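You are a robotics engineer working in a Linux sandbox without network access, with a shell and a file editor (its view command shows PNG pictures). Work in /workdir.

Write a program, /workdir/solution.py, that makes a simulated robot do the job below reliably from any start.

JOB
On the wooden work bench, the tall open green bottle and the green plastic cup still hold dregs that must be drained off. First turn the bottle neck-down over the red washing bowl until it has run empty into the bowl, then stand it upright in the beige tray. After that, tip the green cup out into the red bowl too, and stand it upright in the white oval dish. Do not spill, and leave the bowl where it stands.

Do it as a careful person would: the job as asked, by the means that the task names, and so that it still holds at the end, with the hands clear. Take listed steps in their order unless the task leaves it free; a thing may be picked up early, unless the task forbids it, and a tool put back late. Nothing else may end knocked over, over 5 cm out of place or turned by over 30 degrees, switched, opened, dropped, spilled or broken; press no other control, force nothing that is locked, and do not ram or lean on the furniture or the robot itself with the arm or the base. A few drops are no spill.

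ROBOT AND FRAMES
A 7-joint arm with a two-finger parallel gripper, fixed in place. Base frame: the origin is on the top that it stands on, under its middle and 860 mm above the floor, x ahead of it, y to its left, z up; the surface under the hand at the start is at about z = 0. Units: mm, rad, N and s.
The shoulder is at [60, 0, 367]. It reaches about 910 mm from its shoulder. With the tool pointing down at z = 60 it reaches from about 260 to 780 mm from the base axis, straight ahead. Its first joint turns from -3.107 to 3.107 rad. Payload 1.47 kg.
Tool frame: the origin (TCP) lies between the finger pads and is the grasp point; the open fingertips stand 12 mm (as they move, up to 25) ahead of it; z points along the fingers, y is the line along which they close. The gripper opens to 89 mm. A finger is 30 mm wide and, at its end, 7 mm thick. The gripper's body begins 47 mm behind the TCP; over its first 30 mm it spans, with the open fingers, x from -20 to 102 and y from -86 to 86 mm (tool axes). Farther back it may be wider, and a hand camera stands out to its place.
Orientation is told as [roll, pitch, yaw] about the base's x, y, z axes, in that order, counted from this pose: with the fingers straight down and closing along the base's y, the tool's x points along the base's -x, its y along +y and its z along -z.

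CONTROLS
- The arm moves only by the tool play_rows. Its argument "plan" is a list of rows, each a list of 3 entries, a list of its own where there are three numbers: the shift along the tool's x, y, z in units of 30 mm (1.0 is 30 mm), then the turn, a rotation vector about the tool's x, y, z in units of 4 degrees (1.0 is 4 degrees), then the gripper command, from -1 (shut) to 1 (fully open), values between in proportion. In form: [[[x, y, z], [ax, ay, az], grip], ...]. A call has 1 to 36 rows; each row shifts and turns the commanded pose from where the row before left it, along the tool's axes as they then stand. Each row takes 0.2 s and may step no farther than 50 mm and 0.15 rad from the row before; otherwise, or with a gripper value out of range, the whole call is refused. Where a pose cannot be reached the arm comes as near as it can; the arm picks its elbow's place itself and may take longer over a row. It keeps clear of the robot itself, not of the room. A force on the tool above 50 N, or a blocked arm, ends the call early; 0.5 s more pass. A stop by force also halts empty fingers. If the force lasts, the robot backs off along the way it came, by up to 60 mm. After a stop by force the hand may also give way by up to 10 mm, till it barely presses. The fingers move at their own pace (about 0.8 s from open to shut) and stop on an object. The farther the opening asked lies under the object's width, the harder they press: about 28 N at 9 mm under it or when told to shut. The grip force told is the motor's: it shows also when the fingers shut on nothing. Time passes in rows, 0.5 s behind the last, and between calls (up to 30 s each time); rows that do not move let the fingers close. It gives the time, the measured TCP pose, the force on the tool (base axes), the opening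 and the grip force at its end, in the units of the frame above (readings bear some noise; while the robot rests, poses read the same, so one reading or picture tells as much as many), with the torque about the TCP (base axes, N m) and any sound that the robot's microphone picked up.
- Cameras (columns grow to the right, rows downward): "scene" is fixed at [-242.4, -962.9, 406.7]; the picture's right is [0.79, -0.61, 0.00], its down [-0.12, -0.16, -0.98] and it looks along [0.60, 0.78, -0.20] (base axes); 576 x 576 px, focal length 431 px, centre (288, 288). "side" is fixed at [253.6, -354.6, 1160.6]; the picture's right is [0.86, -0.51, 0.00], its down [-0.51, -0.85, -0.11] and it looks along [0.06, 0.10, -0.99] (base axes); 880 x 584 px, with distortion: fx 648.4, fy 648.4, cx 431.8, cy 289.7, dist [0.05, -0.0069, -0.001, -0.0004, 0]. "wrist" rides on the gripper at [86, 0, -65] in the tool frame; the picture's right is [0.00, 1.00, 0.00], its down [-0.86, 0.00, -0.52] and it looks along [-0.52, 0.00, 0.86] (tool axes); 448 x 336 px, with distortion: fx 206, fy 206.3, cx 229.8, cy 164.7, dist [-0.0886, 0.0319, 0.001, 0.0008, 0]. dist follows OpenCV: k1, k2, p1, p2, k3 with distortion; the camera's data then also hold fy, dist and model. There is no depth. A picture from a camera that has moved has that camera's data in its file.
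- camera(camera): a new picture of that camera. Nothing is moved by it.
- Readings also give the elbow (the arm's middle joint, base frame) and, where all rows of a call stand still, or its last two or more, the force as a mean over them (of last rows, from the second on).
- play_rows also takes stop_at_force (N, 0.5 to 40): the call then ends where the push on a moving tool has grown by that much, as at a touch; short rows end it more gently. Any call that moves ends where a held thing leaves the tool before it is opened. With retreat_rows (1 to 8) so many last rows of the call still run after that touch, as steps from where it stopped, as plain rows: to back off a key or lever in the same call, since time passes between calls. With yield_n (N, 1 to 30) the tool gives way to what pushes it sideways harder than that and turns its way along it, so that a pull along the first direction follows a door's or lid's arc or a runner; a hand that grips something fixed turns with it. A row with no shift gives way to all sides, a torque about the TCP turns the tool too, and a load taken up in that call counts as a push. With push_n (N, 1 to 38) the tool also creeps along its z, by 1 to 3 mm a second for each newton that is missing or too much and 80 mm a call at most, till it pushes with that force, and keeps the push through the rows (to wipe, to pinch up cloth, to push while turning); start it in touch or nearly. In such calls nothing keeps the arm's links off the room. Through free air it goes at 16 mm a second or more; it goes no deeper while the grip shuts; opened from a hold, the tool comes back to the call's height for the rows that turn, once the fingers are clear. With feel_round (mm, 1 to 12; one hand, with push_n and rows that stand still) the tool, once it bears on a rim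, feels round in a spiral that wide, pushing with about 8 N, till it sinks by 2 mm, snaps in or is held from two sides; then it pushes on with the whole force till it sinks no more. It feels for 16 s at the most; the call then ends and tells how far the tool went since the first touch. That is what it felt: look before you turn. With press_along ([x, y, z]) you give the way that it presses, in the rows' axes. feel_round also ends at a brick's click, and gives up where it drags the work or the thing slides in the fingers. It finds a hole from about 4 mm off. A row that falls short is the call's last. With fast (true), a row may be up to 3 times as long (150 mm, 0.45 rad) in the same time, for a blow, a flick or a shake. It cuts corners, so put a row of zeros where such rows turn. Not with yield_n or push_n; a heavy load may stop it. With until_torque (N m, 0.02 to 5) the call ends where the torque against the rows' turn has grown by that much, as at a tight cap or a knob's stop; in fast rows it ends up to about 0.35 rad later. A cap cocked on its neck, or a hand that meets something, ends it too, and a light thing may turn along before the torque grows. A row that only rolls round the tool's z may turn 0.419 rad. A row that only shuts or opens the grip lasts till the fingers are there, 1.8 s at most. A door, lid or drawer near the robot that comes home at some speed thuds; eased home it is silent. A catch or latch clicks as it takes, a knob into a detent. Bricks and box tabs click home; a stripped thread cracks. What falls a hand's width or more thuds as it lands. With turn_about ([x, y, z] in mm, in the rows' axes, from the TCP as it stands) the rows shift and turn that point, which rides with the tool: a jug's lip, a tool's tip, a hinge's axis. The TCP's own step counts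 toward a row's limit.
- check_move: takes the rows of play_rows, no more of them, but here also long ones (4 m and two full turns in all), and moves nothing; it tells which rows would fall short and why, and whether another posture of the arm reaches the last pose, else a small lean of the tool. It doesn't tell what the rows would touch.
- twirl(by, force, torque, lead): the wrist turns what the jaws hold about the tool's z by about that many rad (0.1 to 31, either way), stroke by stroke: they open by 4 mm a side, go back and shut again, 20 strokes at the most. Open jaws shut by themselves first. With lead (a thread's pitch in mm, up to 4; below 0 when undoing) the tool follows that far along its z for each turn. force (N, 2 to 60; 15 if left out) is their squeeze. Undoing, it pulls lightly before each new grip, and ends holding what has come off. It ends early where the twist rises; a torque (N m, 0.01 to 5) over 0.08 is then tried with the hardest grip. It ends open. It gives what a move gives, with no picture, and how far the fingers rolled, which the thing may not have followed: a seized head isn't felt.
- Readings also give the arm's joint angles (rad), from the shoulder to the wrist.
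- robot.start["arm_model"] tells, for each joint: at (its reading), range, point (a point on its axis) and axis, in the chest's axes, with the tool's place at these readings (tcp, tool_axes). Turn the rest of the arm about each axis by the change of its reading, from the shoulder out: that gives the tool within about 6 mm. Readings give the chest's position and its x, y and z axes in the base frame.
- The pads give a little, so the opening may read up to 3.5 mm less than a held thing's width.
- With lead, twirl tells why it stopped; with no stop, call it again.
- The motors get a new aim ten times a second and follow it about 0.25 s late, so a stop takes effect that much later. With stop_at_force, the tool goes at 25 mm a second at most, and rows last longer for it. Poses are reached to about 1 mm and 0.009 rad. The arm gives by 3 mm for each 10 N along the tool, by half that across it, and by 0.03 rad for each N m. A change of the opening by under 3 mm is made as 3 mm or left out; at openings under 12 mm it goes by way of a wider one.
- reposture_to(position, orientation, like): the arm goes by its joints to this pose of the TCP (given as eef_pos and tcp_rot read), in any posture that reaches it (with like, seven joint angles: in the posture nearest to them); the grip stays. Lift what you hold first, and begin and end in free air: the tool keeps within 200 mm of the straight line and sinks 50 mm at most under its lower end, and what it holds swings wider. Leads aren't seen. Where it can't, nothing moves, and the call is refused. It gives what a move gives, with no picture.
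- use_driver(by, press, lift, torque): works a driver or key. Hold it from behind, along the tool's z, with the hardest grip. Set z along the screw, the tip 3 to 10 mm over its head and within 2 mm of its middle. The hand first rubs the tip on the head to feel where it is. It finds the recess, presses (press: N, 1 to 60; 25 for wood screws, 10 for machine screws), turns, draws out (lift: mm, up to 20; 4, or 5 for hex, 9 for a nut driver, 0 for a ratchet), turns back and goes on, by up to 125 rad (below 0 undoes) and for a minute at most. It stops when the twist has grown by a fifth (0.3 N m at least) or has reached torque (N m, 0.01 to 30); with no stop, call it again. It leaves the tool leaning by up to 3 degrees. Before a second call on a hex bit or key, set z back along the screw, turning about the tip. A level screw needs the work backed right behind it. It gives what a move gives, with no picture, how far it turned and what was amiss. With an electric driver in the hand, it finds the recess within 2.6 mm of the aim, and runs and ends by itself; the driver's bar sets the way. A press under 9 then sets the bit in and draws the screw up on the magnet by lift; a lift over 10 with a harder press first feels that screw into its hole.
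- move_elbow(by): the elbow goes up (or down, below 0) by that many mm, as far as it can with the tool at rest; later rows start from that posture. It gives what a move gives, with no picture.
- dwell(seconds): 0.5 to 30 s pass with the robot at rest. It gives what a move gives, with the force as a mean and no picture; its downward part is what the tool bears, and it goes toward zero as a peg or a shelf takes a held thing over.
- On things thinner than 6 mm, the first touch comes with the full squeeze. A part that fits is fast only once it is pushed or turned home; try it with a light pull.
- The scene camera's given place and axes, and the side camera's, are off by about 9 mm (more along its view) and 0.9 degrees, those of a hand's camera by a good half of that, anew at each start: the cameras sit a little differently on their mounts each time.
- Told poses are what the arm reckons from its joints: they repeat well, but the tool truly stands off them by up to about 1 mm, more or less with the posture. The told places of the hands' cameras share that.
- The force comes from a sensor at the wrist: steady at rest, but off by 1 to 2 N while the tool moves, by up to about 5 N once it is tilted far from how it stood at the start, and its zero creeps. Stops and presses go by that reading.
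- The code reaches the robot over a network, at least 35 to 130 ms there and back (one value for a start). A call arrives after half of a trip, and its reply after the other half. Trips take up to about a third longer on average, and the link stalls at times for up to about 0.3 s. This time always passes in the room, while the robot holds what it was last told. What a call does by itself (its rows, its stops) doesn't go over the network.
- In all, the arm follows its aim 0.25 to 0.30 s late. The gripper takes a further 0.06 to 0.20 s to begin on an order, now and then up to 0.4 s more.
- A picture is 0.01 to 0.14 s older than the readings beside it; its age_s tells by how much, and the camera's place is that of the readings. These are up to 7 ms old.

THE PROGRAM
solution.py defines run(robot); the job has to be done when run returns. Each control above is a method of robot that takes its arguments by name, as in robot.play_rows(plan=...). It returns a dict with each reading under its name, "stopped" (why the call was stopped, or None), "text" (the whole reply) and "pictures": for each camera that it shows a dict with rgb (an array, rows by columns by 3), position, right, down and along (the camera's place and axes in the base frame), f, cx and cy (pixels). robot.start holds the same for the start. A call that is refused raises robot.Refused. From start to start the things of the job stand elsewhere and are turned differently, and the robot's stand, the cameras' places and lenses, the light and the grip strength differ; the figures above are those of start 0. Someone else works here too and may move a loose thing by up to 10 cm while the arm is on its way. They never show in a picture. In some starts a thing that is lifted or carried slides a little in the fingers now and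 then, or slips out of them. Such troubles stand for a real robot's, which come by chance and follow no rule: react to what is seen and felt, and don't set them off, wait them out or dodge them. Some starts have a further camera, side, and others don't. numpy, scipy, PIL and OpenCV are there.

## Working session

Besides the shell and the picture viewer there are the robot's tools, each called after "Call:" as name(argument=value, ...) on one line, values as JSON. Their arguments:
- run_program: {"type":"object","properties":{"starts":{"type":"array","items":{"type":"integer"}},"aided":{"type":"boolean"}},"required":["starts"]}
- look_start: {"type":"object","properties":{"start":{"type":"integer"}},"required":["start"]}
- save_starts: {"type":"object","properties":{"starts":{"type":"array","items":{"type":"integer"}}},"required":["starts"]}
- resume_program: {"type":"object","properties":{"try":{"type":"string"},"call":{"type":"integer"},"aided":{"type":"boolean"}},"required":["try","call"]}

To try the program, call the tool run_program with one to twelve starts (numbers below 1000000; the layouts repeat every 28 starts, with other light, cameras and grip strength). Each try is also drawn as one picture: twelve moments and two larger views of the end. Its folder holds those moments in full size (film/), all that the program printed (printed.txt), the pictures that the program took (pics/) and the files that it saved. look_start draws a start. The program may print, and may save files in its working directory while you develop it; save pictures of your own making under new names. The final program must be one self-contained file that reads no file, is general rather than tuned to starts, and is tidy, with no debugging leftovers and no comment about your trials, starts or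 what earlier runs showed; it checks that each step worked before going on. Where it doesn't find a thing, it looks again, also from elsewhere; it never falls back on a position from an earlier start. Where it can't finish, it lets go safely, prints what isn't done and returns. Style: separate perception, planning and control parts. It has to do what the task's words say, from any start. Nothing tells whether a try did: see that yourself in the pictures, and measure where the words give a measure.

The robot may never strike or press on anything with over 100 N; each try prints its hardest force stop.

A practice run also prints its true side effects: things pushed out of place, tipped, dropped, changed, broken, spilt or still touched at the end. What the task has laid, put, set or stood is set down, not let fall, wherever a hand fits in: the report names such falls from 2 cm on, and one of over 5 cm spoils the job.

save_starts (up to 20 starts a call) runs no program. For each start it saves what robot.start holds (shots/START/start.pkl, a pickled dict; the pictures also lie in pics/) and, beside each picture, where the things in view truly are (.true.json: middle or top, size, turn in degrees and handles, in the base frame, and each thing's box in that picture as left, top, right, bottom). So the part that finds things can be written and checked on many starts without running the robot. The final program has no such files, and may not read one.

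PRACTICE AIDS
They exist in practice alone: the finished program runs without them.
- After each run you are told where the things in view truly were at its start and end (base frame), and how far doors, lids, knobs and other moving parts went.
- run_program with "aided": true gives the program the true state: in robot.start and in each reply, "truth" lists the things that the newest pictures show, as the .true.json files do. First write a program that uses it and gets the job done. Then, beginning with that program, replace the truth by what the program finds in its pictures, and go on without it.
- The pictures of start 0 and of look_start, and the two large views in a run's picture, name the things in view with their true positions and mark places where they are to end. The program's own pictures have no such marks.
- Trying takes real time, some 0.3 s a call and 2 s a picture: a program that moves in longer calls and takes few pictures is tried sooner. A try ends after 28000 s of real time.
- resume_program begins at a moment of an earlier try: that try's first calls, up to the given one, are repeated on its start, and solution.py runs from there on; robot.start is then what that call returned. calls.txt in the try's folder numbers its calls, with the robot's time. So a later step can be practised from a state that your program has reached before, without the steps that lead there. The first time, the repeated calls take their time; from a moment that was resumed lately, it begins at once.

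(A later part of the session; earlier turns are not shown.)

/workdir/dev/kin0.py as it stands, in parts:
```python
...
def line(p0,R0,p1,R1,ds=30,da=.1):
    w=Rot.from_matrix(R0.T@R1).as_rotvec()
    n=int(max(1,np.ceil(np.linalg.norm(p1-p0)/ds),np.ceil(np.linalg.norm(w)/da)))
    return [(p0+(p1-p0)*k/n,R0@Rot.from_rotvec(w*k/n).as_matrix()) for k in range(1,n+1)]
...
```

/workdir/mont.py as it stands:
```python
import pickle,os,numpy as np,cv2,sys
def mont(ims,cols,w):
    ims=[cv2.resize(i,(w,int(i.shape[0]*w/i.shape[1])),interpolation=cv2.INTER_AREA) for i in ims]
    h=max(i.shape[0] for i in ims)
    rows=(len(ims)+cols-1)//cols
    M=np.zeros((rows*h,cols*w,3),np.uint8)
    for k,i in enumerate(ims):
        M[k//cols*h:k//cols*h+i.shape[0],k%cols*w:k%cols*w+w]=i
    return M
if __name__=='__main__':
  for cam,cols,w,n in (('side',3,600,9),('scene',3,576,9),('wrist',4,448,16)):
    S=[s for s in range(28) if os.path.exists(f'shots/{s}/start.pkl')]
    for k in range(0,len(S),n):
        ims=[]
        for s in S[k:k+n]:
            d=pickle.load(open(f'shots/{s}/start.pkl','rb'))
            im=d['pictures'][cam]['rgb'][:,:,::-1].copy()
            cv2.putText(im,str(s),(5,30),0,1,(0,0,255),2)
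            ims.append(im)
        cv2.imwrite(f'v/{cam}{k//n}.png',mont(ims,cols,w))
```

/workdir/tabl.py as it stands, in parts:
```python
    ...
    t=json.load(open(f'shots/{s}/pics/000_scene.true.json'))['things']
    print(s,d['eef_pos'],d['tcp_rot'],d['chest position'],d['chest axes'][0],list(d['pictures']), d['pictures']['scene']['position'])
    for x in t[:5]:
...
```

```bash
cd /workdir; cat runs/006_start5/log.txt | awk 'NR<=40' | tr -s ' ' ; cat > dev/sil.py <<'E'
import sys; sys.path.insert(0,'/workdir/dev'); sys.path.insert(0,'/workdir')
from kin0 import *
import cv2
from mont import mont
def load(run):
    D=pickle.load(open(f'/workdir/runs/{run}/arm.pkl','rb')); out={}
    for c in ('scene','side'):
        I=np.array([cv2.GaussianBlur(d[c]['rgb'],(3,3),0) for d in D]).astype(np.float32)
        out[c]=I
    return D,out
if __name__=='__main__':
    ims=[]
    for run in ('005_start0','006_start5'):
        D,I=load(run)
        for k in (3,10,20): ims.append(D[k]['scene']['rgb'][:400,:,::-1])
        for k in (3,10,20): ims.append(D[k]['side']['rgb'][:,:,::-1])
    cv2.imwrite('/workdir/v/c.png',mont(ims,3,500))
E
python3 dev/sil.py
```

```text
[ 1.012 0.227 -0.328 2.15 -0.39 -0.934 2.167] [-1.708 -0.611 1.717 -0.08 3.078 1.611 -2.701] 4.6
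[ 0.152 0.541 0.931 1.403 -0.226 1.734 2.082] [ 0.04 -0.021 -0.065 -0.003 0.032 -0.003 -0.024] 9.0
[-1.048 -0.306 1.94 1.835 -2.233 0.464 -0.701] [-0.011 0.009 0.017 -0.001 0.008 0.004 -0.02 ] 13.2
[ 0.975 -0.267 -0.759 2.57 -1.514 -0.832 0.661] [-0.043 0.007 0.04 0.001 0.003 -0.009 0.009] 17.3
[ 0.307 -0.083 0.878 2.243 2.655 0.54 -1.578] [ 0.009 0.001 -0.007 -0.002 0.003 -0.002 -0. ] 23.2
[ 1.064 0.312 -0.402 1.559 0.894 1.802 -0.324] [-0.041 -0.008 0.049 0.005 -0.011 -0.011 0.006] 26.3
[-0.415 0.256 1.272 1.961 1.004 -0.262 -0.608] [-0.004 -0.01 -0.01 0.013 -0.055 0.009 0.058] 29.7
[ 0.282 1.019 1.201 1.111 -2.986 -1.064 2.451] [ 0.025 -0.057 -0.133 0.013 0.152 -0.008 -0.086] 35.1
[ 0.873 0.137 -0.048 1.851 1.778 1.386 2.494] [-0.047 -0.001 0.051 0.001 -0.005 -0.009 -0.003] 41.4
[-0.597 -0.288 1.402 2.174 1.704 -1.018 2.627] [ 0.002 0.002 -0.001 -0.003 0.003 -0.003 -0.006] 45.3
[ 0.95 -0.076 0.209 2.066 2.01 -0.049 0.501] [-0.042 -0.003 0.044 0.011 -0.05 0.005 0.052] 48.8
[ 0.898 -0.197 0.276 2.196 2.876 0.376 0.552] [-0.052 -0.004 0.05 -0. -0. -0.002 0.013] 50.9
[ 1.481 0.287 -0.25 1.583 -0.451 0.876 0.86 ] [-0.015 -0.001 0.018 -0.002 -0.003 0.002 0.004] 55.7
[ 0.404 0.809 0.527 1.205 -2.088 -0.797 1.658] [ 0.029 -0.02 -0.064 0.018 0.067 -0.022 -0.035] 59.3
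[-0.751 -0.346 1.393 2.403 -0.641 -0.463 0.653] [ 0.006 0.006 -0.004 0.004 0.002 0. -0.011] 62.0
[-0.152 -0.007 0.685 2.101 -0.577 -0.518 -1.041] [-0.057 -0.002 0.057 0.002 -0.001 0. 0.001] 65.1
[ 0.786 -0.113 -0.039 2.079 -2.043 -0.468 1.698] [-0.111 -0.004 0.1 0.012 0.039 -0.008 -0.036] 69.4
[-0.807 0.547 1.831 1.993 -0.249 0.726 0.313] [-0.01 -0.002 0.007 0.007 0.001 -0.007 0.003] 73.0
[ 0.66 0.28 -0.14 1.634 -2.279 -0.655 0.049] [-0.007 -0.004 0.006 0.012 0.015 0.006 -0.021] 76.7
[-0.664 0.232 1.434 2.047 -2.428 -0.032 1.005] [-0.017 0.016 0.011 0.012 0.063 0.008 -0.08 ] 79.6
[ 1.026 0.706 -0.048 1.369 1.784 -1.334 -2.518] [-0.021 -0.004 0.034 0.01 -0.021 -0.01 0.012] 85.3
[-1.175 -0.467 1.812 1.842 -1.846 0.437 -1.819] [ 0.018 -0.044 -0.042 -0.004 0.013 -0.032 0.023] 90.5
[-0.828 0.228 1.904 2.123 -0.771 0.28 1.471] [ 0.001 0.001 -0.002 0.001 -0.009 -0.004 0.006] 95.3
[ 0.716 -0.033 -0.168 2.424 -0.569 -0.59 -1.145] [-0.002 -0.002 -0.003 -0. -0.012 0.002 0.012] 99.4
[-0.021 0.367 1.164 1.772 2.211 -0.058 -0.435] [ 0.018 -0.023 -0.026 0.017 -0.045 0.018 0.07 ] 103.5
[-0.315 -0.344 1.101 2.136 1.305 1.249 -2.316] [ 0.034 0.019 -0.024 0.002 -0.015 -0.019 -0.002] 107.0
[ 0.118 0.958 0.771 1.107 -2.16 -0.946 -2.888] [ 0.02 -0.021 -0.055 0.017 0.066 -0.019 -0.03 ] 112.0
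[-0.545 0.087 1.451 2.273 2.394 1.365 -2.834] [ 0.048 0.002 -0.048 -0.002 -0.003 0.009 -0. ] 118.7
[ 0.478 -0.151 0.514 2.113 2.918 0.414 2.207] [-0.05 -0.004 0.048 0.002 -0.012 0.003 0.022] 125.5
[-0.762 0.167 1.592 1.957 1.949 -0.581 -2.209] [-0.004 0.032 0.026 0.01 -0.048 -0.026 0.031] 131.6
[ 1.063 -0.598 -0.501 2.414 1.431 0.556 1.354] [ 0.012 -0.002 -0.009 0. -0.003 -0.004 -0.001] 136.7
[ 1.006 -0.154 -0.69 2.267 1.396 1.057 -1.367] [ 0.013 -0.001 -0.013 -0.002 -0.003 -0.003 0.004] 140.8
[-0.5 0.209 1.21 2.127 2.679 0.981 2.956] [ 0.01 -0.012 -0.013 0.002 0.002 0.002 0.011] 146.8
[ 0.237 -0.001 0.699 2.24 1.975 1.113 1.997] [-0.138 -0.001 0.139 -0.001 0.001 -0.001 0.001] 149.2
[ 0.158 0.192 0.806 1.95 1.372 0.838 -2.21 ] [ 0.048 -0.007 -0.056 0. 0.012 0.012 -0.005] 155.1
[ 0.831 -0.584 -0.001 2.438 0.287 1.333 0.286] [ 0.002 0.001 -0.004 0. 0.001 -0.001 -0.003] 159.0
[ 0.671 -0.257 -0.33 2.341 -1.371 -0.293 -1.461] [-0.06 0.006 0.051 -0.004 -0.011 -0.014 0.012] 162.1
[ 1.432 -0.571 -0.789 2.427 -2.803 0.383 2.386] [ 0.029 -0.021 -0.026 0.008 0.024 0.013 -0.047] 167.5
[-1.226 -0.062 1.689 1.939 2.207 0.421 1.964] [ 0.041 -0.02 -0.052 0.004 -0.001 0.017 0.017] 174.2
[0.21 0.676 0.624 1.09 0.147 1.575 2.396] [ 0.005 -0.006 -0.017 0.004 0.015 -0.002 -0.005] 177.6
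```

View /workdir/v/c.png

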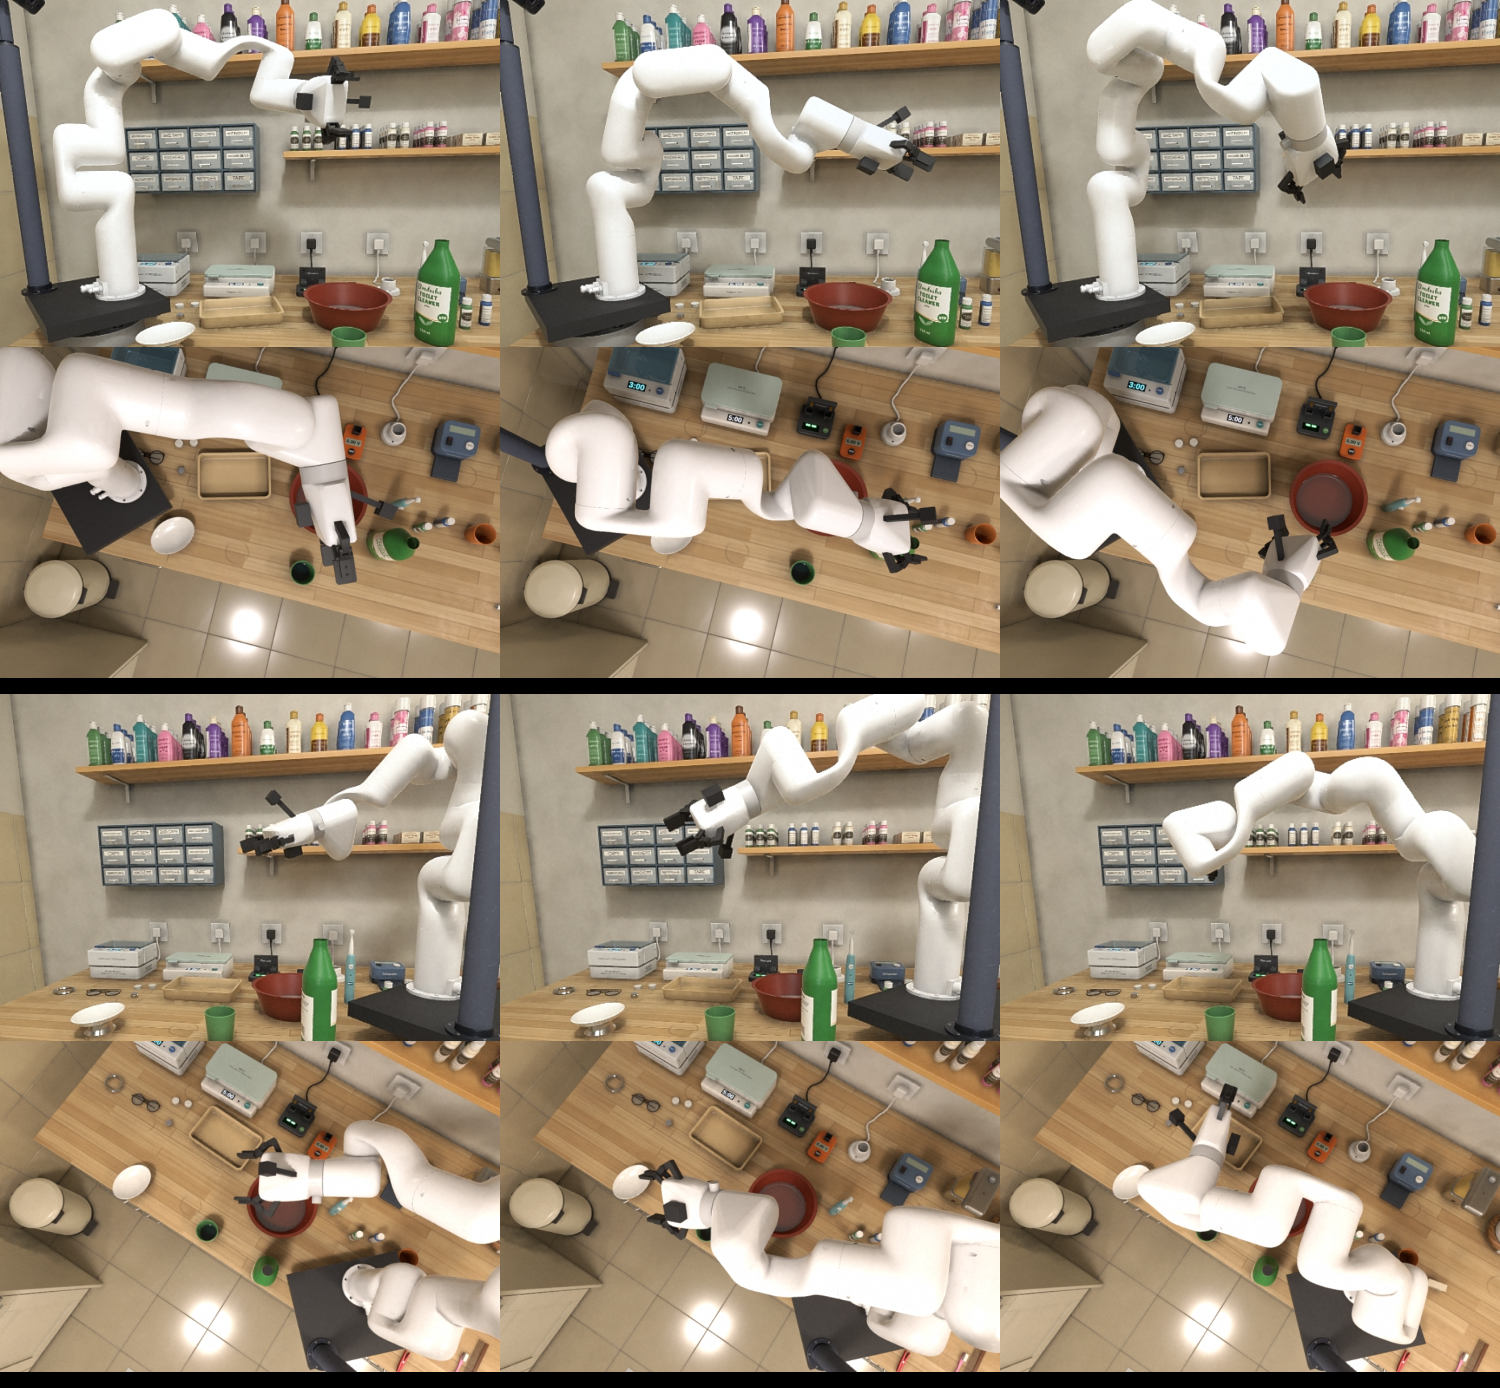

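```bash
cd /workdir; cat > dev/carve.py <<'E'
from sil import *
from scipy import ndimage as ndi
from scipy.optimize import minimize
arm=Arm(pickle.load(open('/workdir/shots/1/start.pkl','rb')))
def proj(c,X,e=np.zeros(6)):
    R=np.array([c['right'],c['down'],c['along']]); R=Rot.from_rotvec(e[3:]/1000).as_matrix()@R
    Y=(X-c['position']-e[:3])@R.T; z=np.maximum(Y[:,2],1); x=Y[:,0]/z;y=Y[:,1]/z
    if 'dist' in c:
        k1,k2,p1,p2,k3=c['dist'];r=np.minimum(x*x+y*y,3);s=1+k1*r+k2*r*r
        x,y=x*s+2*p1*x*y+p2*(r+2*x*x),y*s+p1*(r+2*y*y)+2*p2*x*y
    return np.c_[x*c['f']+c['cx']-.5,y*c.get('fy',c['f'])+c['cy']-.5],z
def skel(q):
    t,R,J,F=arm.fk(q,True)
    P=[np.array([60,0,100.]),arm.P[1],F[2][0]@arm.P[2]+F[2][1],F[2][0]@arm.P[3]+F[2][1],F[4][0]@arm.P[5]+F[4][1],t-R[:,2]*247,t]
    return np.concatenate([np.linspace(a,b,8) for a,b in zip(P,P[1:])]),F
views=[]
for run in ('005_start0','006_start5'):
    D,I=load(run)
    for c in ('scene','side'):
        cam=D[0][c]; J=I[c]; M=np.zeros(J.shape[:3],np.uint8)
        for k,d in enumerate(D):
            uv,z=proj(cam,skel(d['q'])[0])
            for p,zz in zip(uv,z): cv2.circle(M[k],(int(p[0]),int(p[1])),int(125*cam['f']/zz),1,-1)
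        free=M.sum(0)==0
        for k in range(len(D)): J[k]*=J[0][free].mean(0)/J[k][free].mean(0)
        Jn=np.where(M[...,None]>0,np.nan,J)
        import warnings; warnings.simplefilter('ignore')
        bg=np.nanmedian(Jn,0); dark=np.take_along_axis(J,np.argsort(J.sum(3),0)[6][None,...,None],0)[0]
        bg=np.where(np.isnan(bg),dark,bg)
        for k,d in enumerate(D):
            a=np.log(J[k]+12)-np.log(bg+12); l=a.mean(2); ch=np.abs(a-l[...,None]).max(2)
            fg=((l>.13)|(l<-.5)|(ch>.07)|(J[k].min(2)>200))&(M[k]>0)
            fg=ndi.binary_fill_holes(cv2.morphologyEx(fg.astype(np.uint8),cv2.MORPH_CLOSE,np.ones((3,3))))
            views.append((run+c,cam,skel(d['q'])[1],fg))
box={1:([-10,-130,280],[130,130,580]),2:([-10,-130,470],[180,130,730]),3:([-30,-130,590],[180,130,870]),4:([-40,-130,800],[110,130,1080]),5:([-120,-130,930],[110,130,1110]),6:([-160,-100,1090],[60,100,1280]),0:([-10,-130,220],[130,130,440])}
G={k:np.stack(np.meshgrid(*[np.arange(a,b,5.) for a,b in zip(*v)],indexing='ij'),-1) for k,v in box.items()}
E={v[0]:np.zeros(6) for v in views}
def vote(k,X):
    n=np.zeros(len(X));m=np.zeros(len(X))
    for name,cam,F,fg in views:
        uv,z=proj(cam,X@F[k][0].T+F[k][1],E[name]); u=np.rint(uv).astype(int)
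        ok=(u[:,0]>=0)&(u[:,1]>=0)&(u[:,0]<fg.shape[1])&(u[:,1]<fg.shape[0])
        n+=ok; m[ok]+=fg[u[ok,1],u[ok,0]]
    return m/np.maximum(n,1)
for it in range(3):
    V={k:vote(k,G[k].reshape(-1,3)).reshape(G[k].shape[:3]) for k in G}
    if it==2: break
    S={k:G[k][(V[k]>.9)&~ndi.binary_erosion(V[k]>.9)][::9] for k in (3,4,5,6)}
    for name in E:
        vs=[(cam,np.concatenate([S[k]@F[k][0].T+F[k][1] for k in S]),cv2.GaussianBlur(fg.astype(np.float32),(0,0),1.5)) for n,cam,F,fg in views if n==name]
        f=lambda e:-np.mean([ndi.map_coordinates(g,proj(cam,X,e)[0].T[::-1],order=1,mode='nearest').mean() for cam,X,g in vs])+1e-5*((e/9)**2).sum()
        r=minimize(f,E[name],method='Powell',options=dict(maxiter=2,xtol=.05));E[name]=r.x;print(name,r.x,r.fun)
pickle.dump((G,V),open('/workdir/dev/hull.pkl','wb'))
cv2.imwrite('/workdir/v/m.png',mont([np.repeat(views[k][3][...,None]*np.uint8(255),3,2) for k in (3,43,83,123)],4,400))
E
cd dev; time python3 carve.py; cat > showhull.py <<'E'
from sil import *
G,V=pickle.load(open('/workdir/dev/hull.pkl','rb'))
def canvas(ax):
    im=np.zeros((1100,360,3),np.uint8)
    for k in sorted(G):
        X=G[k][V[k]>.88]; lay=np.zeros_like(im)
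        for p in np.unique(X[:,[ax,2]],axis=0): cv2.rectangle(lay,(int(p[0]+178),int(1298-p[1])),(int(p[0]+182),int(1302-p[1])),[(200,0,0),(0,150,0),(0,0,200)][k%3],-1)
        im=cv2.add(im,lay)
    for z in range(200,1300,50): cv2.line(im,(0,1300-z),(360,1300-z),(90,90,90)); cv2.putText(im,str(z),(0,1300-z),0,.4,(255,255,255))
    for x in range(-150,180,50): cv2.line(im,(180+x,0),(180+x,1100),(90,90,90)); cv2.putText(im,str(x),(170+x,12),0,.4,(255,255,255))
    return im
if __name__=='__main__': cv2.imwrite('/workdir/v/c.png',np.hstack([canvas(0),canvas(1)]))
E
python3 showhull.py
```

```text
005_start0scene [ -3.834  -0.271  -1.537  -0.215   0.382 -14.055] -0.907769559326468
005_start0side [ 0.839 -1.657 16.     1.93  -5.429 -9.464] -0.9811129779699242
006_start5scene [ -5.928  -4.506 -19.395  -0.264   1.979  15.328] -0.885654995073126
006_start5side [ -0.42   -3.418  11.201   5.842  -0.738 -10.373] -0.9743907991493191
005_start0scene [-10.852   1.435  -6.357   0.089  -0.791 -28.064] -0.8923753776111187
005_start0side [ 0.402 -2.45  16.236  1.287 -4.047 -5.506] -0.9778491885906672
006_start5scene [-10.383  -1.277 -23.922   0.595   1.421  15.184] -0.8689532013071507
006_start5side [ -0.686  -2.809  20.301   8.273   0.693 -12.54 ] -0.9735338999559925
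real	0m39.146s
user	0m47.985s
sys	0m3.290s
```

View /workdir/v/c.png

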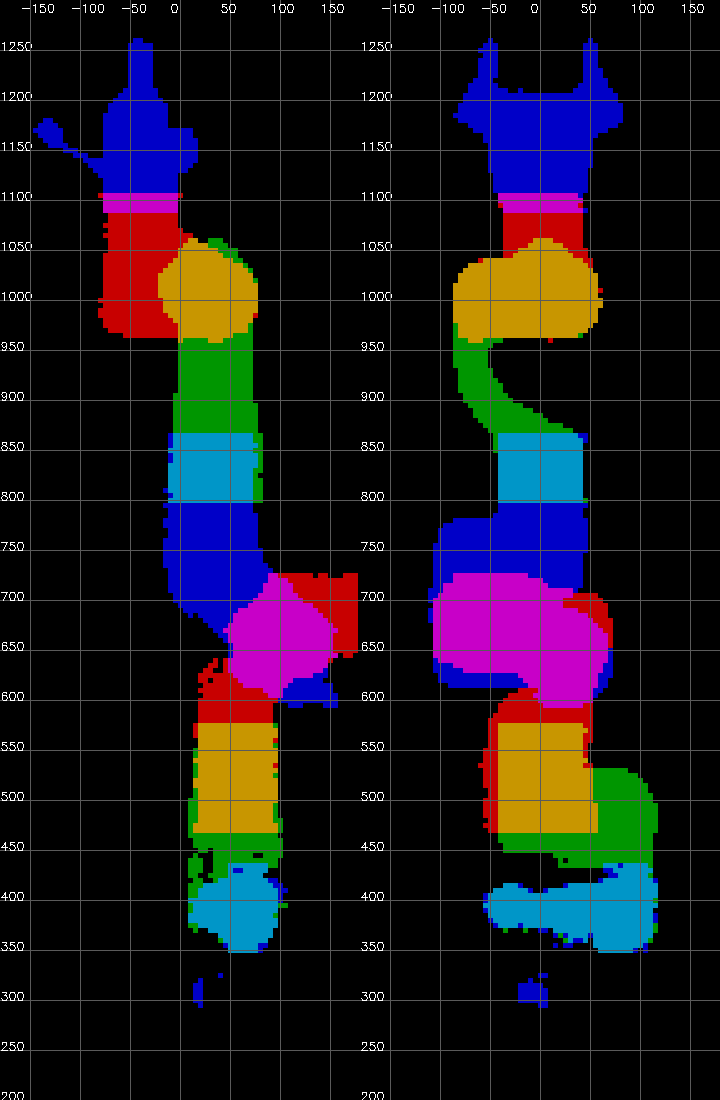

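```bash
cd /workdir; cat > dev/ortho.py <<'E'
from sil import *
def proj(c,X):
    R=np.array([c['right'],c['down'],c['along']])
    Y=(X-c['position'])@R.T; z=np.maximum(Y[...,2],1); x=Y[...,0]/z;y=Y[...,1]/z
    if 'dist' in c:
        k1,k2,p1,p2,k3=c['dist'];r=np.minimum(x*x+y*y,3);s=1+k1*r+k2*r*r
        x,y=x*s+2*p1*x*y+p2*(r+2*x*x),y*s+p1*(r+2*y*y)+2*p2*x*y
    return np.stack([x*c['f']+c['cx']-.5,y*c.get('fy',c['f'])+c['cy']-.5],-1)
def ortho(c,xs,ys,z):
    X=np.stack(list(np.meshgrid(xs,ys))+[np.full((len(ys),len(xs)),z)],-1)
    uv=proj(c,X).astype(np.float32)
    return cv2.remap(c['rgb'],uv[...,0],uv[...,1],cv2.INTER_LINEAR)
if __name__=='__main__':
    ims=[]
    for s,c in ((0,'side'),(2,'side'),(25,'side'),(27,'side'),(9,'side'),(24,'side'),(16,'side'),(20,'side')):
        d=pickle.load(open(f'/workdir/shots/{s}/start.pkl','rb'))
        im=ortho(d['pictures'][c],np.arange(-250,200.),np.arange(225,-225.,-1),100.)[:,:,::-1].copy()
        for x in range(-200,200,50): cv2.line(im,(x+250,0),(x+250,450),(0,255,255) if x else (0,0,255))
        for y in range(-200,201,50): cv2.line(im,(0,225-y),(450,225-y),(0,255,255) if y else (0,0,255))
        ims.append(im)
    cv2.imwrite('/workdir/v/c.png',mont(ims,4,400))
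E
cd dev; python3 ortho.py
```

```text
(no output)
```

View /workdir/v/c.png

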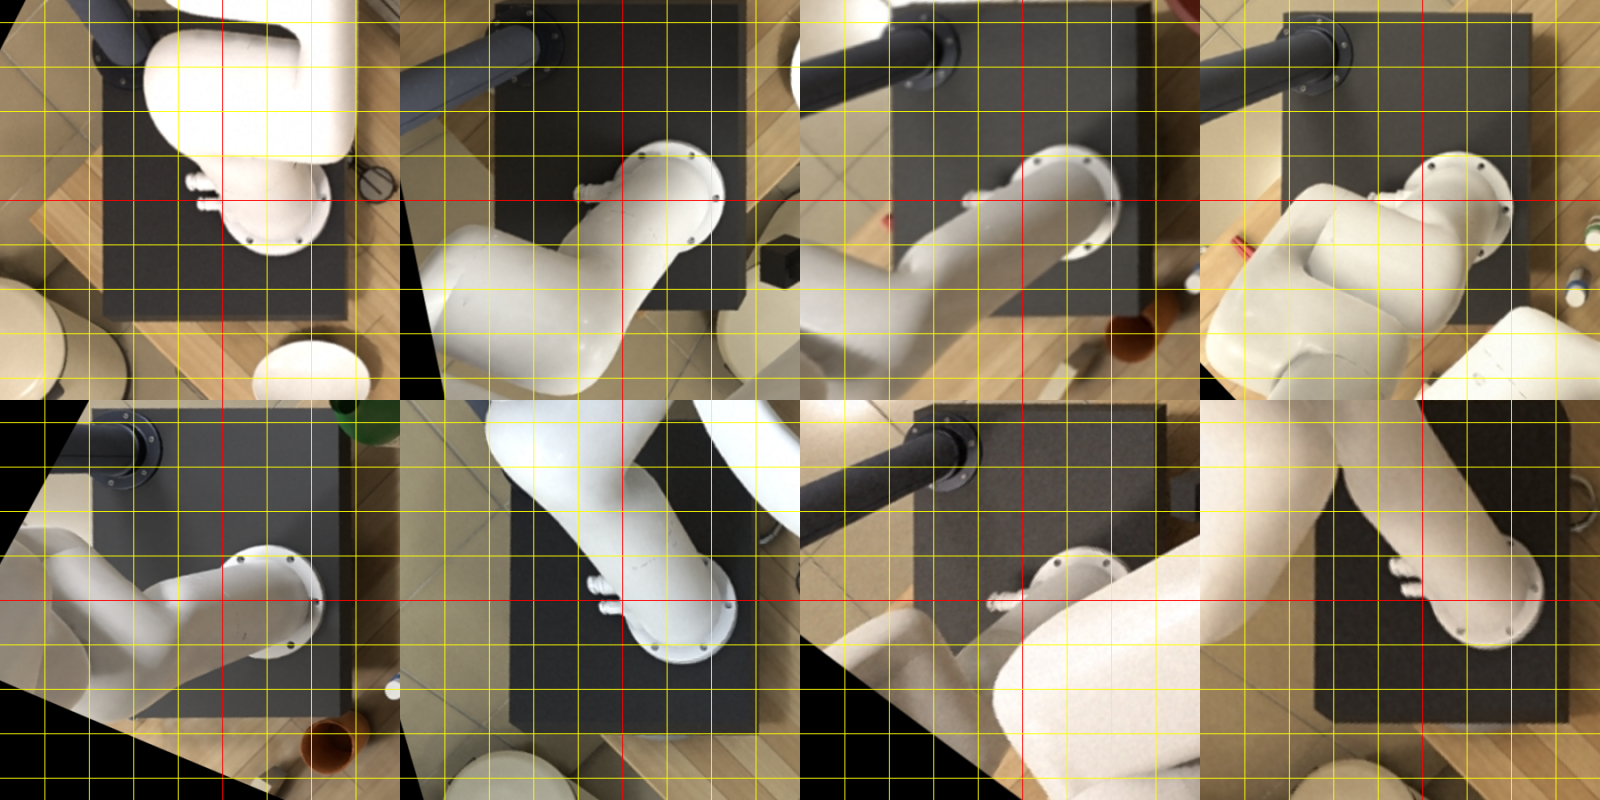

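```bash
cd /workdir; cat > dev/data.py <<'E'
import os,json,pickle,numpy as np
NAMES={'toilet cleaner bottle':'bottle','washing bowl':'bowl','welcome tray':'tray','dosing cup':'cup','soap dish':'dish'}
def starts(): return [s for s in sorted(int(x) for x in os.listdir('/workdir/shots')) if os.path.exists(f'/workdir/shots/{s}/start.pkl')]
def start(s): return pickle.load(open(f'/workdir/shots/{s}/start.pkl','rb'))
def things(s): return json.load(open(f'/workdir/shots/{s}/pics/000_scene.true.json'))['things']
def truth(s):
    return {NAMES[t['name']]:np.array([t['centre'][0],t['centre'][1],np.radians(t['yaw'])]) for t in things(s%28) if t['name'] in NAMES}
def room(s):
    "origin (steriliser button), u, v"
    T={}
    for k in starts():
        if k%28==s%28:
            for t in things(k): T.setdefault(t['name'],t)
    dr=[t for n,t in T.items() if 'drawer' in n]
    if dr: v=-np.array(dr[0]['axis'][:2])
    else: a=np.radians(T['white toothbrush head']['yaw']); v=np.array([-np.sin(a),np.cos(a)])
    v/=np.linalg.norm(v);u=np.array([v[1],-v[0]])
    if 'ultraviolet steriliser start button' in T: o=np.array(T['ultraviolet steriliser start button']['centre'][:2])
    else: o=np.array(T['white toothbrush head']['centre'][:2])-TB[0]*u-TB[1]*v
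    return o,u,v,T
TB=(443,-167)
if __name__=='__main__':
    for s in range(28):
        if s==18: continue
        o,u,v,T=room(s); f=lambda p:f'({(p[:2]-o)@u:5.0f},{(p[:2]-o)@v:5.0f})'
        print(s,round(np.degrees(np.arctan2(v[1],v[0]))),'base',f(np.zeros(2)),*[k+f(p) for k,p in truth(s).items()],f(np.array(T['white toothbrush head']['centre'])) if 'white toothbrush head' in T else '')
E
cd dev; python3 data.py; cat > cols.py <<'E'
from ortho import *
import data
R={}
for s in data.starts():
    d=data.start(s);T=data.truth(s);o,u,v,_=data.room(s)
    for c in ('scene','side','wrist'):
        p=d['pictures'][c];im=cv2.medianBlur(p['rgb'],5).astype(float)
        def add(n,X):
            uv=np.rint(proj(p,np.array(X,float))).astype(int).reshape(-1,2)
            uv=uv[(uv[:,0]>=0)&(uv[:,1]>=0)&(uv[:,0]<im.shape[1])&(uv[:,1]<im.shape[0])]
            if len(uv): R.setdefault((n,c),[]).append(np.median(im[uv[:,1],uv[:,0]],0))
        add('bottle',[[*T['bottle'][:2],z] for z in (180,190,200)]);add('cup',[[*T['cup'][:2],z] for z in (30,40,50)]);add('dish',[*T['dish'][:2],48]);add('tray',[*T['tray'][:2],20])
        add('bowl',[[T['bowl'][0]+100*np.cos(a),T['bowl'][1]+100*np.sin(a),60] for a in np.arange(0,6.2,.3)])
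        add('wood',[[*(o+a*u+b*v),0] for a in range(-200,500,50) for b in range(-400,-200,40)])
        add('floor',[[*(o+a*u+b*v),-860] for a in range(-200,900,50) for b in range(-1100,-700,40)])
for k in sorted(R):
    if k[1]=='wrist' and k[0] not in('wood','bowl','tray'): continue
    a=np.array(R[k])+4; f=np.c_[np.log(a[:,0]/a[:,1]),np.log(a[:,2]/a[:,1]),a[:,1]]
    print(k,len(a),*[np.round(np.percentile(f[:,i],[3,15,50,85,97]),2) for i in range(3)])
E
python3 cols.py
```

```text
0 45 base ( -380, -325) bottle(  448, -276) bowl(  252, -180) tray(  -40, -174) cup(  229, -414) dish( -174, -400) Traceback (most recent call last):
  File "/workdir/dev/data.py", line 25, in <module>
    o,u,v,T=room(s); f=lambda p:f'({(p[:2]-o)@u:5.0f},{(p[:2]-o)@v:5.0f})'
            ~~~~^^^
  File "/workdir/dev/data.py", line 16, in room
    else: a=np.radians(T['white toothbrush head']['yaw']); v=np.array([-np.sin(a),np.cos(a)])
                       ~^^^^^^^^^^^^^^^^^^^^^^^^^
KeyError: 'white toothbrush head'
Traceback (most recent call last):
  File "/workdir/dev/cols.py", line 5, in <module>
    d=data.start(s);T=data.truth(s);o,u,v,_=data.room(s)
                                            ~~~~~~~~~^^^
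  File "/workdir/dev/data.py", line 16, in room
    else: a=np.radians(T['white toothbrush head']['yaw']); v=np.array([-np.sin(a),np.cos(a)])
                       ~^^^^^^^^^^^^^^^^^^^^^^^^^
KeyError: 'white toothbrush head'
```

Call:
save_starts(starts=[40,41,42,43,44,45,47,48,49,50,51,52,53,54,55,57,59,67,73,81])

```text
shots/40: start.pkl, pics/000_scene.true.json, pics/000_wrist.true.json, pics/000_side.true.json
shots/41: start.pkl, pics/000_scene.true.json, pics/000_wrist.true.json, pics/000_side.true.json
shots/42: start.pkl, pics/000_scene.true.json, pics/000_wrist.true.json, pics/000_side.true.json
shots/43: start.pkl, pics/000_scene.true.json, pics/000_wrist.true.json, pics/000_side.true.json
shots/44: start.pkl, pics/000_scene.true.json, pics/000_wrist.true.json, pics/000_side.true.json
shots/45: start.pkl, pics/000_scene.true.json, pics/000_wrist.true.json, pics/000_side.true.json
shots/47: start.pkl, pics/000_scene.true.json, pics/000_wrist.true.json, pics/000_side.true.json
shots/48: start.pkl, pics/000_scene.true.json, pics/000_wrist.true.json, pics/000_side.true.json
shots/49: start.pkl, pics/000_scene.true.json, pics/000_wrist.true.json, pics/000_side.true.json
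shots/50: start.pkl, pics/000_scene.true.json, pics/000_wrist.true.json, pics/000_side.true.json
shots/51: start.pkl, pics/000_scene.true.json, pics/000_wrist.true.json, pics/000_side.true.json
shots/52: start.pkl, pics/000_scene.true.json, pics/000_wrist.true.json, pics/000_side.true.json
shots/53: start.pkl, pics/000_scene.true.json, pics/000_wrist.true.json, pics/000_side.true.json
shots/54: start.pkl, pics/000_scene.true.json, pics/000_wrist.true.json, pics/000_side.true.json
shots/55: start.pkl, pics/000_scene.true.json, pics/000_wrist.true.json, pics/000_side.true.json
shots/57: start.pkl, pics/000_scene.true.json, pics/000_wrist.true.json, pics/000_side.true.json
shots/59: start.pkl, pics/000_scene.true.json, pics/000_wrist.true.json, pics/000_side.true.json
shots/67: start.pkl, pics/000_scene.true.json, pics/000_wrist.true.json, pics/000_side.true.json
shots/73: start.pkl, pics/000_scene.true.json, pics/000_wrist.true.json, pics/000_side.true.json
shots/81: start.pkl, pics/000_scene.true.json, pics/000_wrist.true.json, pics/000_side.true.json
```

```bash
cd /workdir/dev; python3 - <<'E'
s=open('data.py').read()
a=s.index('def room');b=s.index("TB=(")
s=s[:a]+'''import functools
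@functools.lru_cache(None)
def _names(l):
    T={}
    for k in starts():
        if k%28==l:
            for t in things(k): T.setdefault(t['name'],t)
    return T
@functools.lru_cache(None)
def _rooms():
    "fixed things tie the layouts together"
    import collections
    uniq=lambda l:{n:np.array(t['centre'][:2]) for n,t in _names(l).items() if n not in NAMES and not n.startswith('guest') and not n.startswith('boxed')}
    o=np.array([498.,-39]);u=np.array([1,-1])/2**.5;v=np.array([1,1])/2**.5
    known={n:np.array([(p-o)@u,(p-o)@v]) for n,p in uniq(0).items()};out={}
    for it in range(4):
        for l in range(28):
            if l in out or l==18: continue
            P=uniq(l);c=[n for n in P if n in known]
            if len(c)<2: continue
            A=np.array([known[n] for n in c])@[1,1j];B=np.array([P[n] for n in c])@[1,1j]
            if np.abs(A-A.mean()).max()<30: continue
            r=np.sum((B-B.mean())*np.conj(A-A.mean()));r/=abs(r);t=B.mean()-r*A.mean()
            out[l]=(np.array([t.real,t.imag]),np.array([r.real,r.imag]),np.array([-r.imag,r.real]))
            for n,p in P.items():
                z=(p@[1,1j]-t)/r; known.setdefault(n,np.array([z.real,z.imag]))
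    return out,known
def room(s):
    return (*_rooms()[0][s%28],_names(s%28))
'''+s[b:]
s=s.replace("if s==18: continue","if s not in _rooms()[0]: print(s,list(_names(s))[5:]); continue")
s=s.replace(",f(np.array(T['white toothbrush head']['centre'])) if 'white toothbrush head' in T else '')",")\n    print({k:v.round() for k,v in _rooms()[1].items() if 'drawer' not in k})")
open('data.py','w').write(s)
E
python3 data.py
```

```text
0 45 base ( -380, -325) bottle(  448, -276) bowl(  252, -180) tray(  -40, -174) cup(  229, -414) dish( -174, -400)
1 ['white toothbrush head']
2 []
3 ['white toothbrush head', 'electric toothbrush on button', 'electric toothbrush', 'guest shower gel bottle', 'guest shampoo cap', 'guest conditioner bottle', 'guest shampoo bottle', 'guest shower gel cap']
4 ['white toothbrush head', 'electric toothbrush on button', 'guest shower gel bottle', 'electric toothbrush', 'guest shampoo bottle', 'guest shower gel cap', 'guest conditioner bottle', 'guest shampoo cap']
5 ['white toothbrush head', 'guest shower gel bottle', 'guest conditioner bottle', 'guest conditioner cap', 'guest shower gel cap', 'electric toothbrush on button', 'electric toothbrush', 'battery tester test button', 'guest shampoo bottle']
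6 ['white toothbrush head', 'electric toothbrush on button', 'electric toothbrush']
7 ['white toothbrush head', 'electric toothbrush on button', 'guest shampoo bottle', 'guest shower gel bottle', 'electric toothbrush', 'guest shampoo cap', 'guest shower gel cap']
8 ['white toothbrush head', 'electric toothbrush on button', 'guest shower gel bottle', 'guest conditioner bottle', 'electric toothbrush', 'guest shower gel cap', 'guest shampoo bottle', 'guest shampoo cap']
9 []
10 ['white toothbrush head', 'guest shower gel bottle', 'guest conditioner bottle', 'guest shower gel cap', 'guest conditioner cap', 'electric toothbrush on button']
11 ['guest shampoo cap', 'guest shampoo bottle', 'guest shower gel cap', 'electric toothbrush on button', 'white toothbrush head', 'guest shower gel bottle', 'electric toothbrush', 'soap cup', 'guest soap box flap', 'guest soap box']
12 []
13 ['white toothbrush head']
14 []
15 ['white toothbrush head', 'guest shower gel bottle', 'guest shower gel cap', 'electric toothbrush on button', 'guest shampoo bottle', 'guest conditioner bottle', 'guest shampoo cap', 'guest conditioner cap', 'electric toothbrush']
16 ['white toothbrush head', 'guest shampoo bottle', 'guest shampoo cap', 'guest shower gel bottle', 'guest shower gel cap']
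17 ['guest conditioner bottle', 'guest shower gel bottle', 'guest shower gel cap', 'guest body lotion bottle', 'white toothbrush head', 'guest shampoo bottle']
18 []
19 ['white toothbrush head', 'electric toothbrush on button', 'electric toothbrush', 'guest shampoo cap', 'guest shower gel bottle', 'battery tester test button', 'guest shampoo bottle', 'guest shower gel cap']
20 45 base ( -431, -374) bottle(  423, -455) bowl(  291, -217) tray(  -28, -170) cup(   97, -412) dish(  -77, -412)
21 []
22 91 base ( -440, -375) bottle(  394, -469) bowl(  274, -221) tray(    1, -215) cup(   45, -372) dish(  -98, -370)
23 ['guest shampoo bottle', 'guest shampoo cap', 'washer seals drawer', 'mat suckers drawer']
24 106 base ( -593,  218) bottle( -309, -381) bowl(  -95, -277) tray( -184,  -53) cup( -421, -271) dish( -436, -120)
25 ['white toothbrush head', 'electric toothbrush on button', 'electric toothbrush', 'guest shower gel bottle', 'guest shampoo bottle', 'guest shower gel cap', 'guest shampoo cap']
26 45 base ( -431, -374) bottle(  388, -459) bowl(  293, -226) tray(  -27, -234) cup(   14, -418) dish( -126, -419)
27 ['white toothbrush head', 'electric toothbrush on button', 'electric toothbrush', 'guest shower gel bottle', 'guest shampoo cap', 'guest shampoo bottle', 'battery tester test button', 'guest shower gel cap', 'guest conditioner bottle']
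{'ultraviolet steriliser start button': array([0., 0.]), 'hose washer': array([-112.,  173.]), 'thread tape reel': array([-114.,  176.]), 'brass nipple': array([-228.,  177.]), 'suction cup': array([-112.,  173.]), 'tap aerator': array([-229.,  176.]), 'ultraviolet steriliser lid': array([-81.,  84.]), 'descaler tablet': array([-234.,  150.])}
```

```bash
cd /workdir/dev; cat > bdir.py <<'E'
from ortho import *
import data
from scipy import ndimage as ndi
def rays(c,uv):
    K=np.array([[c['f'],0,c['cx']-.5],[0,c.get('fy',c['f']),c['cy']-.5],[0,0,1]])
    xy=cv2.undistortPoints(uv.reshape(-1,1,2).astype(float),K,np.array(c.get('dist',np.zeros(5)),float)).reshape(-1,2)
    return np.c_[xy,np.ones(len(xy))]@np.array([c['right'],c['down'],c['along']])
def hist(c):
    L=cv2.createLineSegmentDetector().detect(cv2.cvtColor(c['rgb'],cv2.COLOR_RGB2GRAY))[0].reshape(-1,4)
    n=np.cross(rays(c,L[:,:2]),rays(c,L[:,2:]));w=np.linalg.norm(n,axis=1);n/=w[:,None]
    a=np.degrees(np.arctan2(n[:,0],-n[:,1]))%180
    w=w*(np.abs(n[:,2])>.1)*(np.abs(n[:,2])<.97)*(w>.04)
    return ndi.gaussian_filter1d(np.bincount(a.round().astype(int)%180,w,180),1.5,mode='wrap')
out={}
for s in data.starts():
    d=data.start(s);H={c:hist(p) for c,p in d['pictures'].items()}
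    h=H['scene']+H['wrist'];f=h[:90]+h[90:];k=f.argmax()
    far=np.abs((np.arange(90)-k+45)%90-45)>8
    T=data.truth(s)
    hs=H['side'];b=np.arctan2(T['tray'][1]+T['bowl'][1],T['tray'][0]+T['bowl'][0])
    ks=(hs[:90]+hs[90:]).argmax();c=[ks+90*i for i in range(-2,3)];along=min(c,key=lambda a:abs(a-np.degrees(b)))
    out.setdefault(s%28,[]).append(along)
    print(s,(k,k+90)[int(h[k+90]>h[k])],round(f[far].max()/f[k],2),round(min(h[k],h[k+90])/max(h[k],h[k+90]),2),along,round(np.degrees(b)),end=' | ')
pickle.dump(out,open('along.pkl','wb'))
E
python3 bdir.py
```

```text
0 136 0.17 0.18 -45 -28 | 1 45 0.13 0.24 45 23 | 2 46 0.16 0.28 45 62 | 3 46 0.24 0.17 45 28 | 4 136 0.15 0.21 -45 -64 | 5 46 0.07 0.12 45 26 | 6 0 0.1 0.41 0 -20 | 7 45 0.16 0.2 45 25 | 8 44 0.18 0.15 45 30 | 9 45 0.15 0.15 45 28 | 10 45 0.15 0.15 45 31 | 11 135 0.32 0.09 -45 -66 | 12 135 0.12 0.2 -45 -29 | 13 0 0.09 0.22 0 -16 | 14 179 0.1 0.11 0 18 | 15 45 0.16 0.12 45 28 | 16 46 0.18 0.16 45 28 | 17 179 0.07 0.2 0 -16 | 19 45 0.16 0.16 45 23 | 20 135 0.15 0.08 -45 -27 | 21 44 0.18 0.35 45 27 | 22 0 0.07 0.36 0 16 | 23 0 0.1 0.15 0 16 | 24 135 0.14 0.12 -45 -24 | 25 46 0.11 0.13 45 33 | 26 135 0.08 0.2 -45 -31 | 27 45 0.12 0.16 45 28 | 28 135 0.21 0.1 -45 -28 | 29 45 0.17 0.15 45 23 | 30 45 0.08 0.21 45 62 | 31 45 0.13 0.19 45 28 | 32 135 0.12 0.34 -45 -64 | 33 45 0.09 0.11 45 26 | 34 0 0.12 0.29 0 -20 | 35 45 0.15 0.23 45 25 | 36 44 0.19 0.45 45 30 | 37 45 0.21 0.29 45 28 | 38 45 0.1 0.18 45 31 | 39 136 0.38 0.16 -45 -66 | 40 135 0.12 0.24 -45 -29 | 41 1 0.12 0.24 0 -16 | 42 0 0.08 0.27 0 18 | 43 45 0.18 0.15 46 28 | 44 45 0.24 0.22 45 28 | 45 0 0.1 0.18 0 -16 | 47 45 0.08 0.19 45 23 | 48 136 0.14 0.19 -45 -27 | 49 45 0.2 0.37 45 27 | 50 0 0.04 0.22 0 16 | 51 0 0.14 0.12 0 16 | 52 135 0.08 0.16 -45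 -24 | 53 45 0.12 0.17 45 33 | 54 135 0.17 0.27 -45 -31 | 55 45 0.17 0.18 44 28 | 57 45 0.15 0.13 45 23 | 59 45 0.14 0.14 45 28 | 67 136 0.32 0.05 -45 -66 | 73 1 0.1 0.15 0 -16 | 81 45 0.08 0.15 45 33 | 
```

```bash
cd /workdir/dev; python3 - <<'E'
s=open('data.py').read()
a=s.index('import functools')
s=s[:a]+'''LEFT={0,2,12,14,20,22,23,24,26}
_al=pickle.load(open('/workdir/dev/along.pkl','rb'))
def room(s):
    "along (base to things), back (to the wall)"
    a=np.radians(45*round(np.median(_al[s%28])/45));u=np.array([np.cos(a),np.sin(a)])
    return u,np.array([-u[1],u[0]])*(1 if s%28 in LEFT else -1)
if __name__=='__main__':
    for s in range(28):
        if s==18: continue
        u,v=room(s); f=lambda p:f'({p[:2]@u:4.0f},{p[:2]@v:4.0f})'
        print(s,'L' if s in LEFT else 'R',*[k+f(p) for k,p in truth(s).items()])
'''
open('data.py','w').write(s)
s=open('cols.py').read()
s=s.replace("o,u,v,_=data.room(s)","u,v=data.room(s);o=0").replace("range(-200,500,50) for b in range(-400,-200,40)","range(200,900,50) for b in range(-50,200,40)").replace("range(-200,900,50) for b in range(-1100,-700,40)","range(0,900,50) for b in range(-800,-400,40)")
open('cols.py','w').write(s)
E
python3 data.py; python3 cols.py
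```

```text
0 L bottle( 828,  49) bowl( 632, 144) tray( 340, 151) cup( 609, -90) dish( 206, -76)
1 R bottle( 328, -28) bowl( 342, 189) tray( 593, 193) cup( 661, -22) dish( 820,   7)
2 L bottle( 665, -25) bowl( 680, 160) tray( 391, 177) cup( 431,  10) dish( 259, -75)
3 R bottle( 351, -23) bowl( 420, 160) tray( 740, 202) cup( 482, -13) dish( 742, -40)
4 R bottle( 308, -53) bowl( 423, 174) tray( 687, 203) cup( 511, -57) dish( 886, -30)
5 R bottle( 314, -83) bowl( 381, 134) tray( 672, 237) cup( 537, -74) dish( 844, -72)
6 R bottle( 383, -89) bowl( 398, 169) tray( 682, 219) cup( 528,-104) dish( 723, -25)
7 R bottle( 340, -62) bowl( 431, 186) tray( 708, 234) cup( 586, -19) dish( 872,  21)
8 R bottle( 469, -81) bowl( 420, 160) tray( 742, 161) cup( 632, -66) dish( 785, -51)
9 R bottle( 297,  -8) bowl( 420, 160) tray( 703, 175) cup( 542, -14) dish( 725, -58)
10 R bottle( 330, -22) bowl( 467, 174) tray( 745, 138) cup( 446, -52) dish( 690, -40)
11 R bottle( 201,  45) bowl( 414, 206) tray( 669, 206) cup( 570, -14) dish( 732,  -1)
12 L bottle( 840, -24) bowl( 720, 187) tray( 436, 149) cup( 560, -55) dish( 356, -77)
13 R bottle( 345, -68) bowl( 434, 155) tray( 695, 165) cup( 682, -49) dish( 828, -41)
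14 L bottle( 862, -66) bowl( 631, 153) tray( 325, 158) cup( 713, -70) dish( 336, -83)
15 R bottle( 379, -41) bowl( 420, 160) tray( 701, 185) cup( 495, -91) dish( 699, -86)
16 R bottle( 361, -49) bowl( 466, 153) tray( 740, 218) cup( 519, -55) dish( 715, -50)
17 R bottle( 215,  26) bowl( 438, 160) tray( 698, 167) cup( 521, -52) dish( 893, -14)
19 R bottle( 432, -71) bowl( 385, 182) tray( 640, 237) cup( 552, -22) dish( 841, -31)
20 L bottle( 854, -79) bowl( 721, 158) tray( 402, 204) cup( 528, -37) dish( 354, -37)
21 R bottle( 382, -81) bowl( 383, 159) tray( 690, 180) cup( 612, -49) dish( 787,  37)
22 L bottle( 835, -79) bowl( 711, 167) tray( 438, 168) cup( 485,  12) dish( 342,  11)
23 L bottle( 849, -40) bowl( 680, 160) tray( 391, 138) cup( 647, -92) dish( 282, -61)
24 L bottle( 662, -45) bowl( 676, 192) tray( 436, 224) cup( 511, -89) dish( 372, -28)
25 R bottle( 559, -45) bowl( 378, -13) tray( 711, 238) cup( 706,  15) dish( 877,  -3)
26 L bottle( 819, -83) bowl( 723, 149) tray( 404, 141) cup( 445, -43) dish( 305, -45)
27 R bottle( 417, -75) bowl( 463, 185) tray( 697, 163) cup( 619, -64) dish( 863,   8)
('bottle', 'scene') 59 [-0.71 -0.66 -0.55 -0.46 -0.44] [-0.71 -0.69 -0.62 -0.48 -0.43] [ 77.14  97.   133.   155.5  165.56]
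('bottle', 'side') 59 [-0.69 -0.53 -0.03  0.04  0.07] [-0.87 -0.74 -0.11 -0.05  0.  ] [ 28.44  52.7   60.    77.6  112.04]
('bowl', 'scene') 59 [0.01 0.26 0.68 0.78 0.81] [-0.53 -0.42 -0.35 -0.27 -0.22] [ 36.22  42.4   52.    73.3  104.3 ]
('bowl', 'side') 59 [0.37 0.72 0.83 0.95 0.99] [-0.45 -0.42 -0.34 -0.26 -0.16] [31.   35.   44.   54.6  63.52]
('bowl', 'wrist') 58 [0.41 0.66 0.82 0.92 1.  ] [-0.47 -0.44 -0.37 -0.26 -0.17] [28.   35.55 44.   52.45 66.41]
('cup', 'scene') 59 [-0.48 -0.38 -0.32 -0.26 -0.16] [-0.68 -0.56 -0.5  -0.46 -0.42] [ 58.4   87.7  115.   130.5  142.56]
('cup', 'side') 59 [-0.36 -0.27 -0.12  0.    0.04] [-0.27 -0.15 -0.08  0.03  0.07] [19.   22.7  28.   34.3  42.26]
('dish', 'scene') 59 [-0.03 -0.01  0.03  0.06  0.09] [-0.14 -0.09 -0.04 -0.01  0.01] [144.   195.7  229.   247.   255.52]
('dish', 'side') 59 [-0.04  0.    0.02  0.05  0.07] [-0.1  -0.08 -0.05 -0.01  0.02] [188.22 205.   219.   241.3  258.  ]
('floor', 'scene') 6 [0.06 0.1  0.14 0.17 0.2 ] [-0.28 -0.25 -0.22 -0.18 -0.15] [155.45 157.25 165.   185.75 199.55]
('floor', 'side') 58 [0.02 0.05 0.08 0.11 0.13] [-0.23 -0.2  -0.18 -0.14 -0.1 ] [141.7  147.55 161.5  175.45 185.29]
('tray', 'scene') 59 [0.06 0.13 0.16 0.19 0.23] [-0.41 -0.35 -0.31 -0.26 -0.23] [116.22 142.4  161.   178.3  189.82]
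('tray', 'side') 59 [0.07 0.12 0.15 0.18 0.2 ] [-0.36 -0.33 -0.3  -0.25 -0.09] [140.96 150.   163.   179.3  194.52]
('tray', 'wrist') 53 [0.09 0.13 0.16 0.17 0.21] [-0.36 -0.33 -0.3  -0.26 -0.23] [144.48 150.   168.   181.   194.2 ]
('wood', 'scene') 59 [0.12 0.15 0.18 0.22 0.25] [-0.42 -0.39 -0.34 -0.3  -0.26] [ 93.75 116.7  134.   143.65 155.13]
('wood', 'side') 59 [0.12 0.15 0.19 0.22 0.24] [-0.4  -0.37 -0.33 -0.27 -0.25] [106.72 122.35 133.   151.   156.63]
('wood', 'wrist') 59 [0.11 0.14 0.19 0.22 0.29] [-0.43 -0.39 -0.33 -0.26 -0.17] [ 99.68 115.85 131.   146.15 155.13]
```

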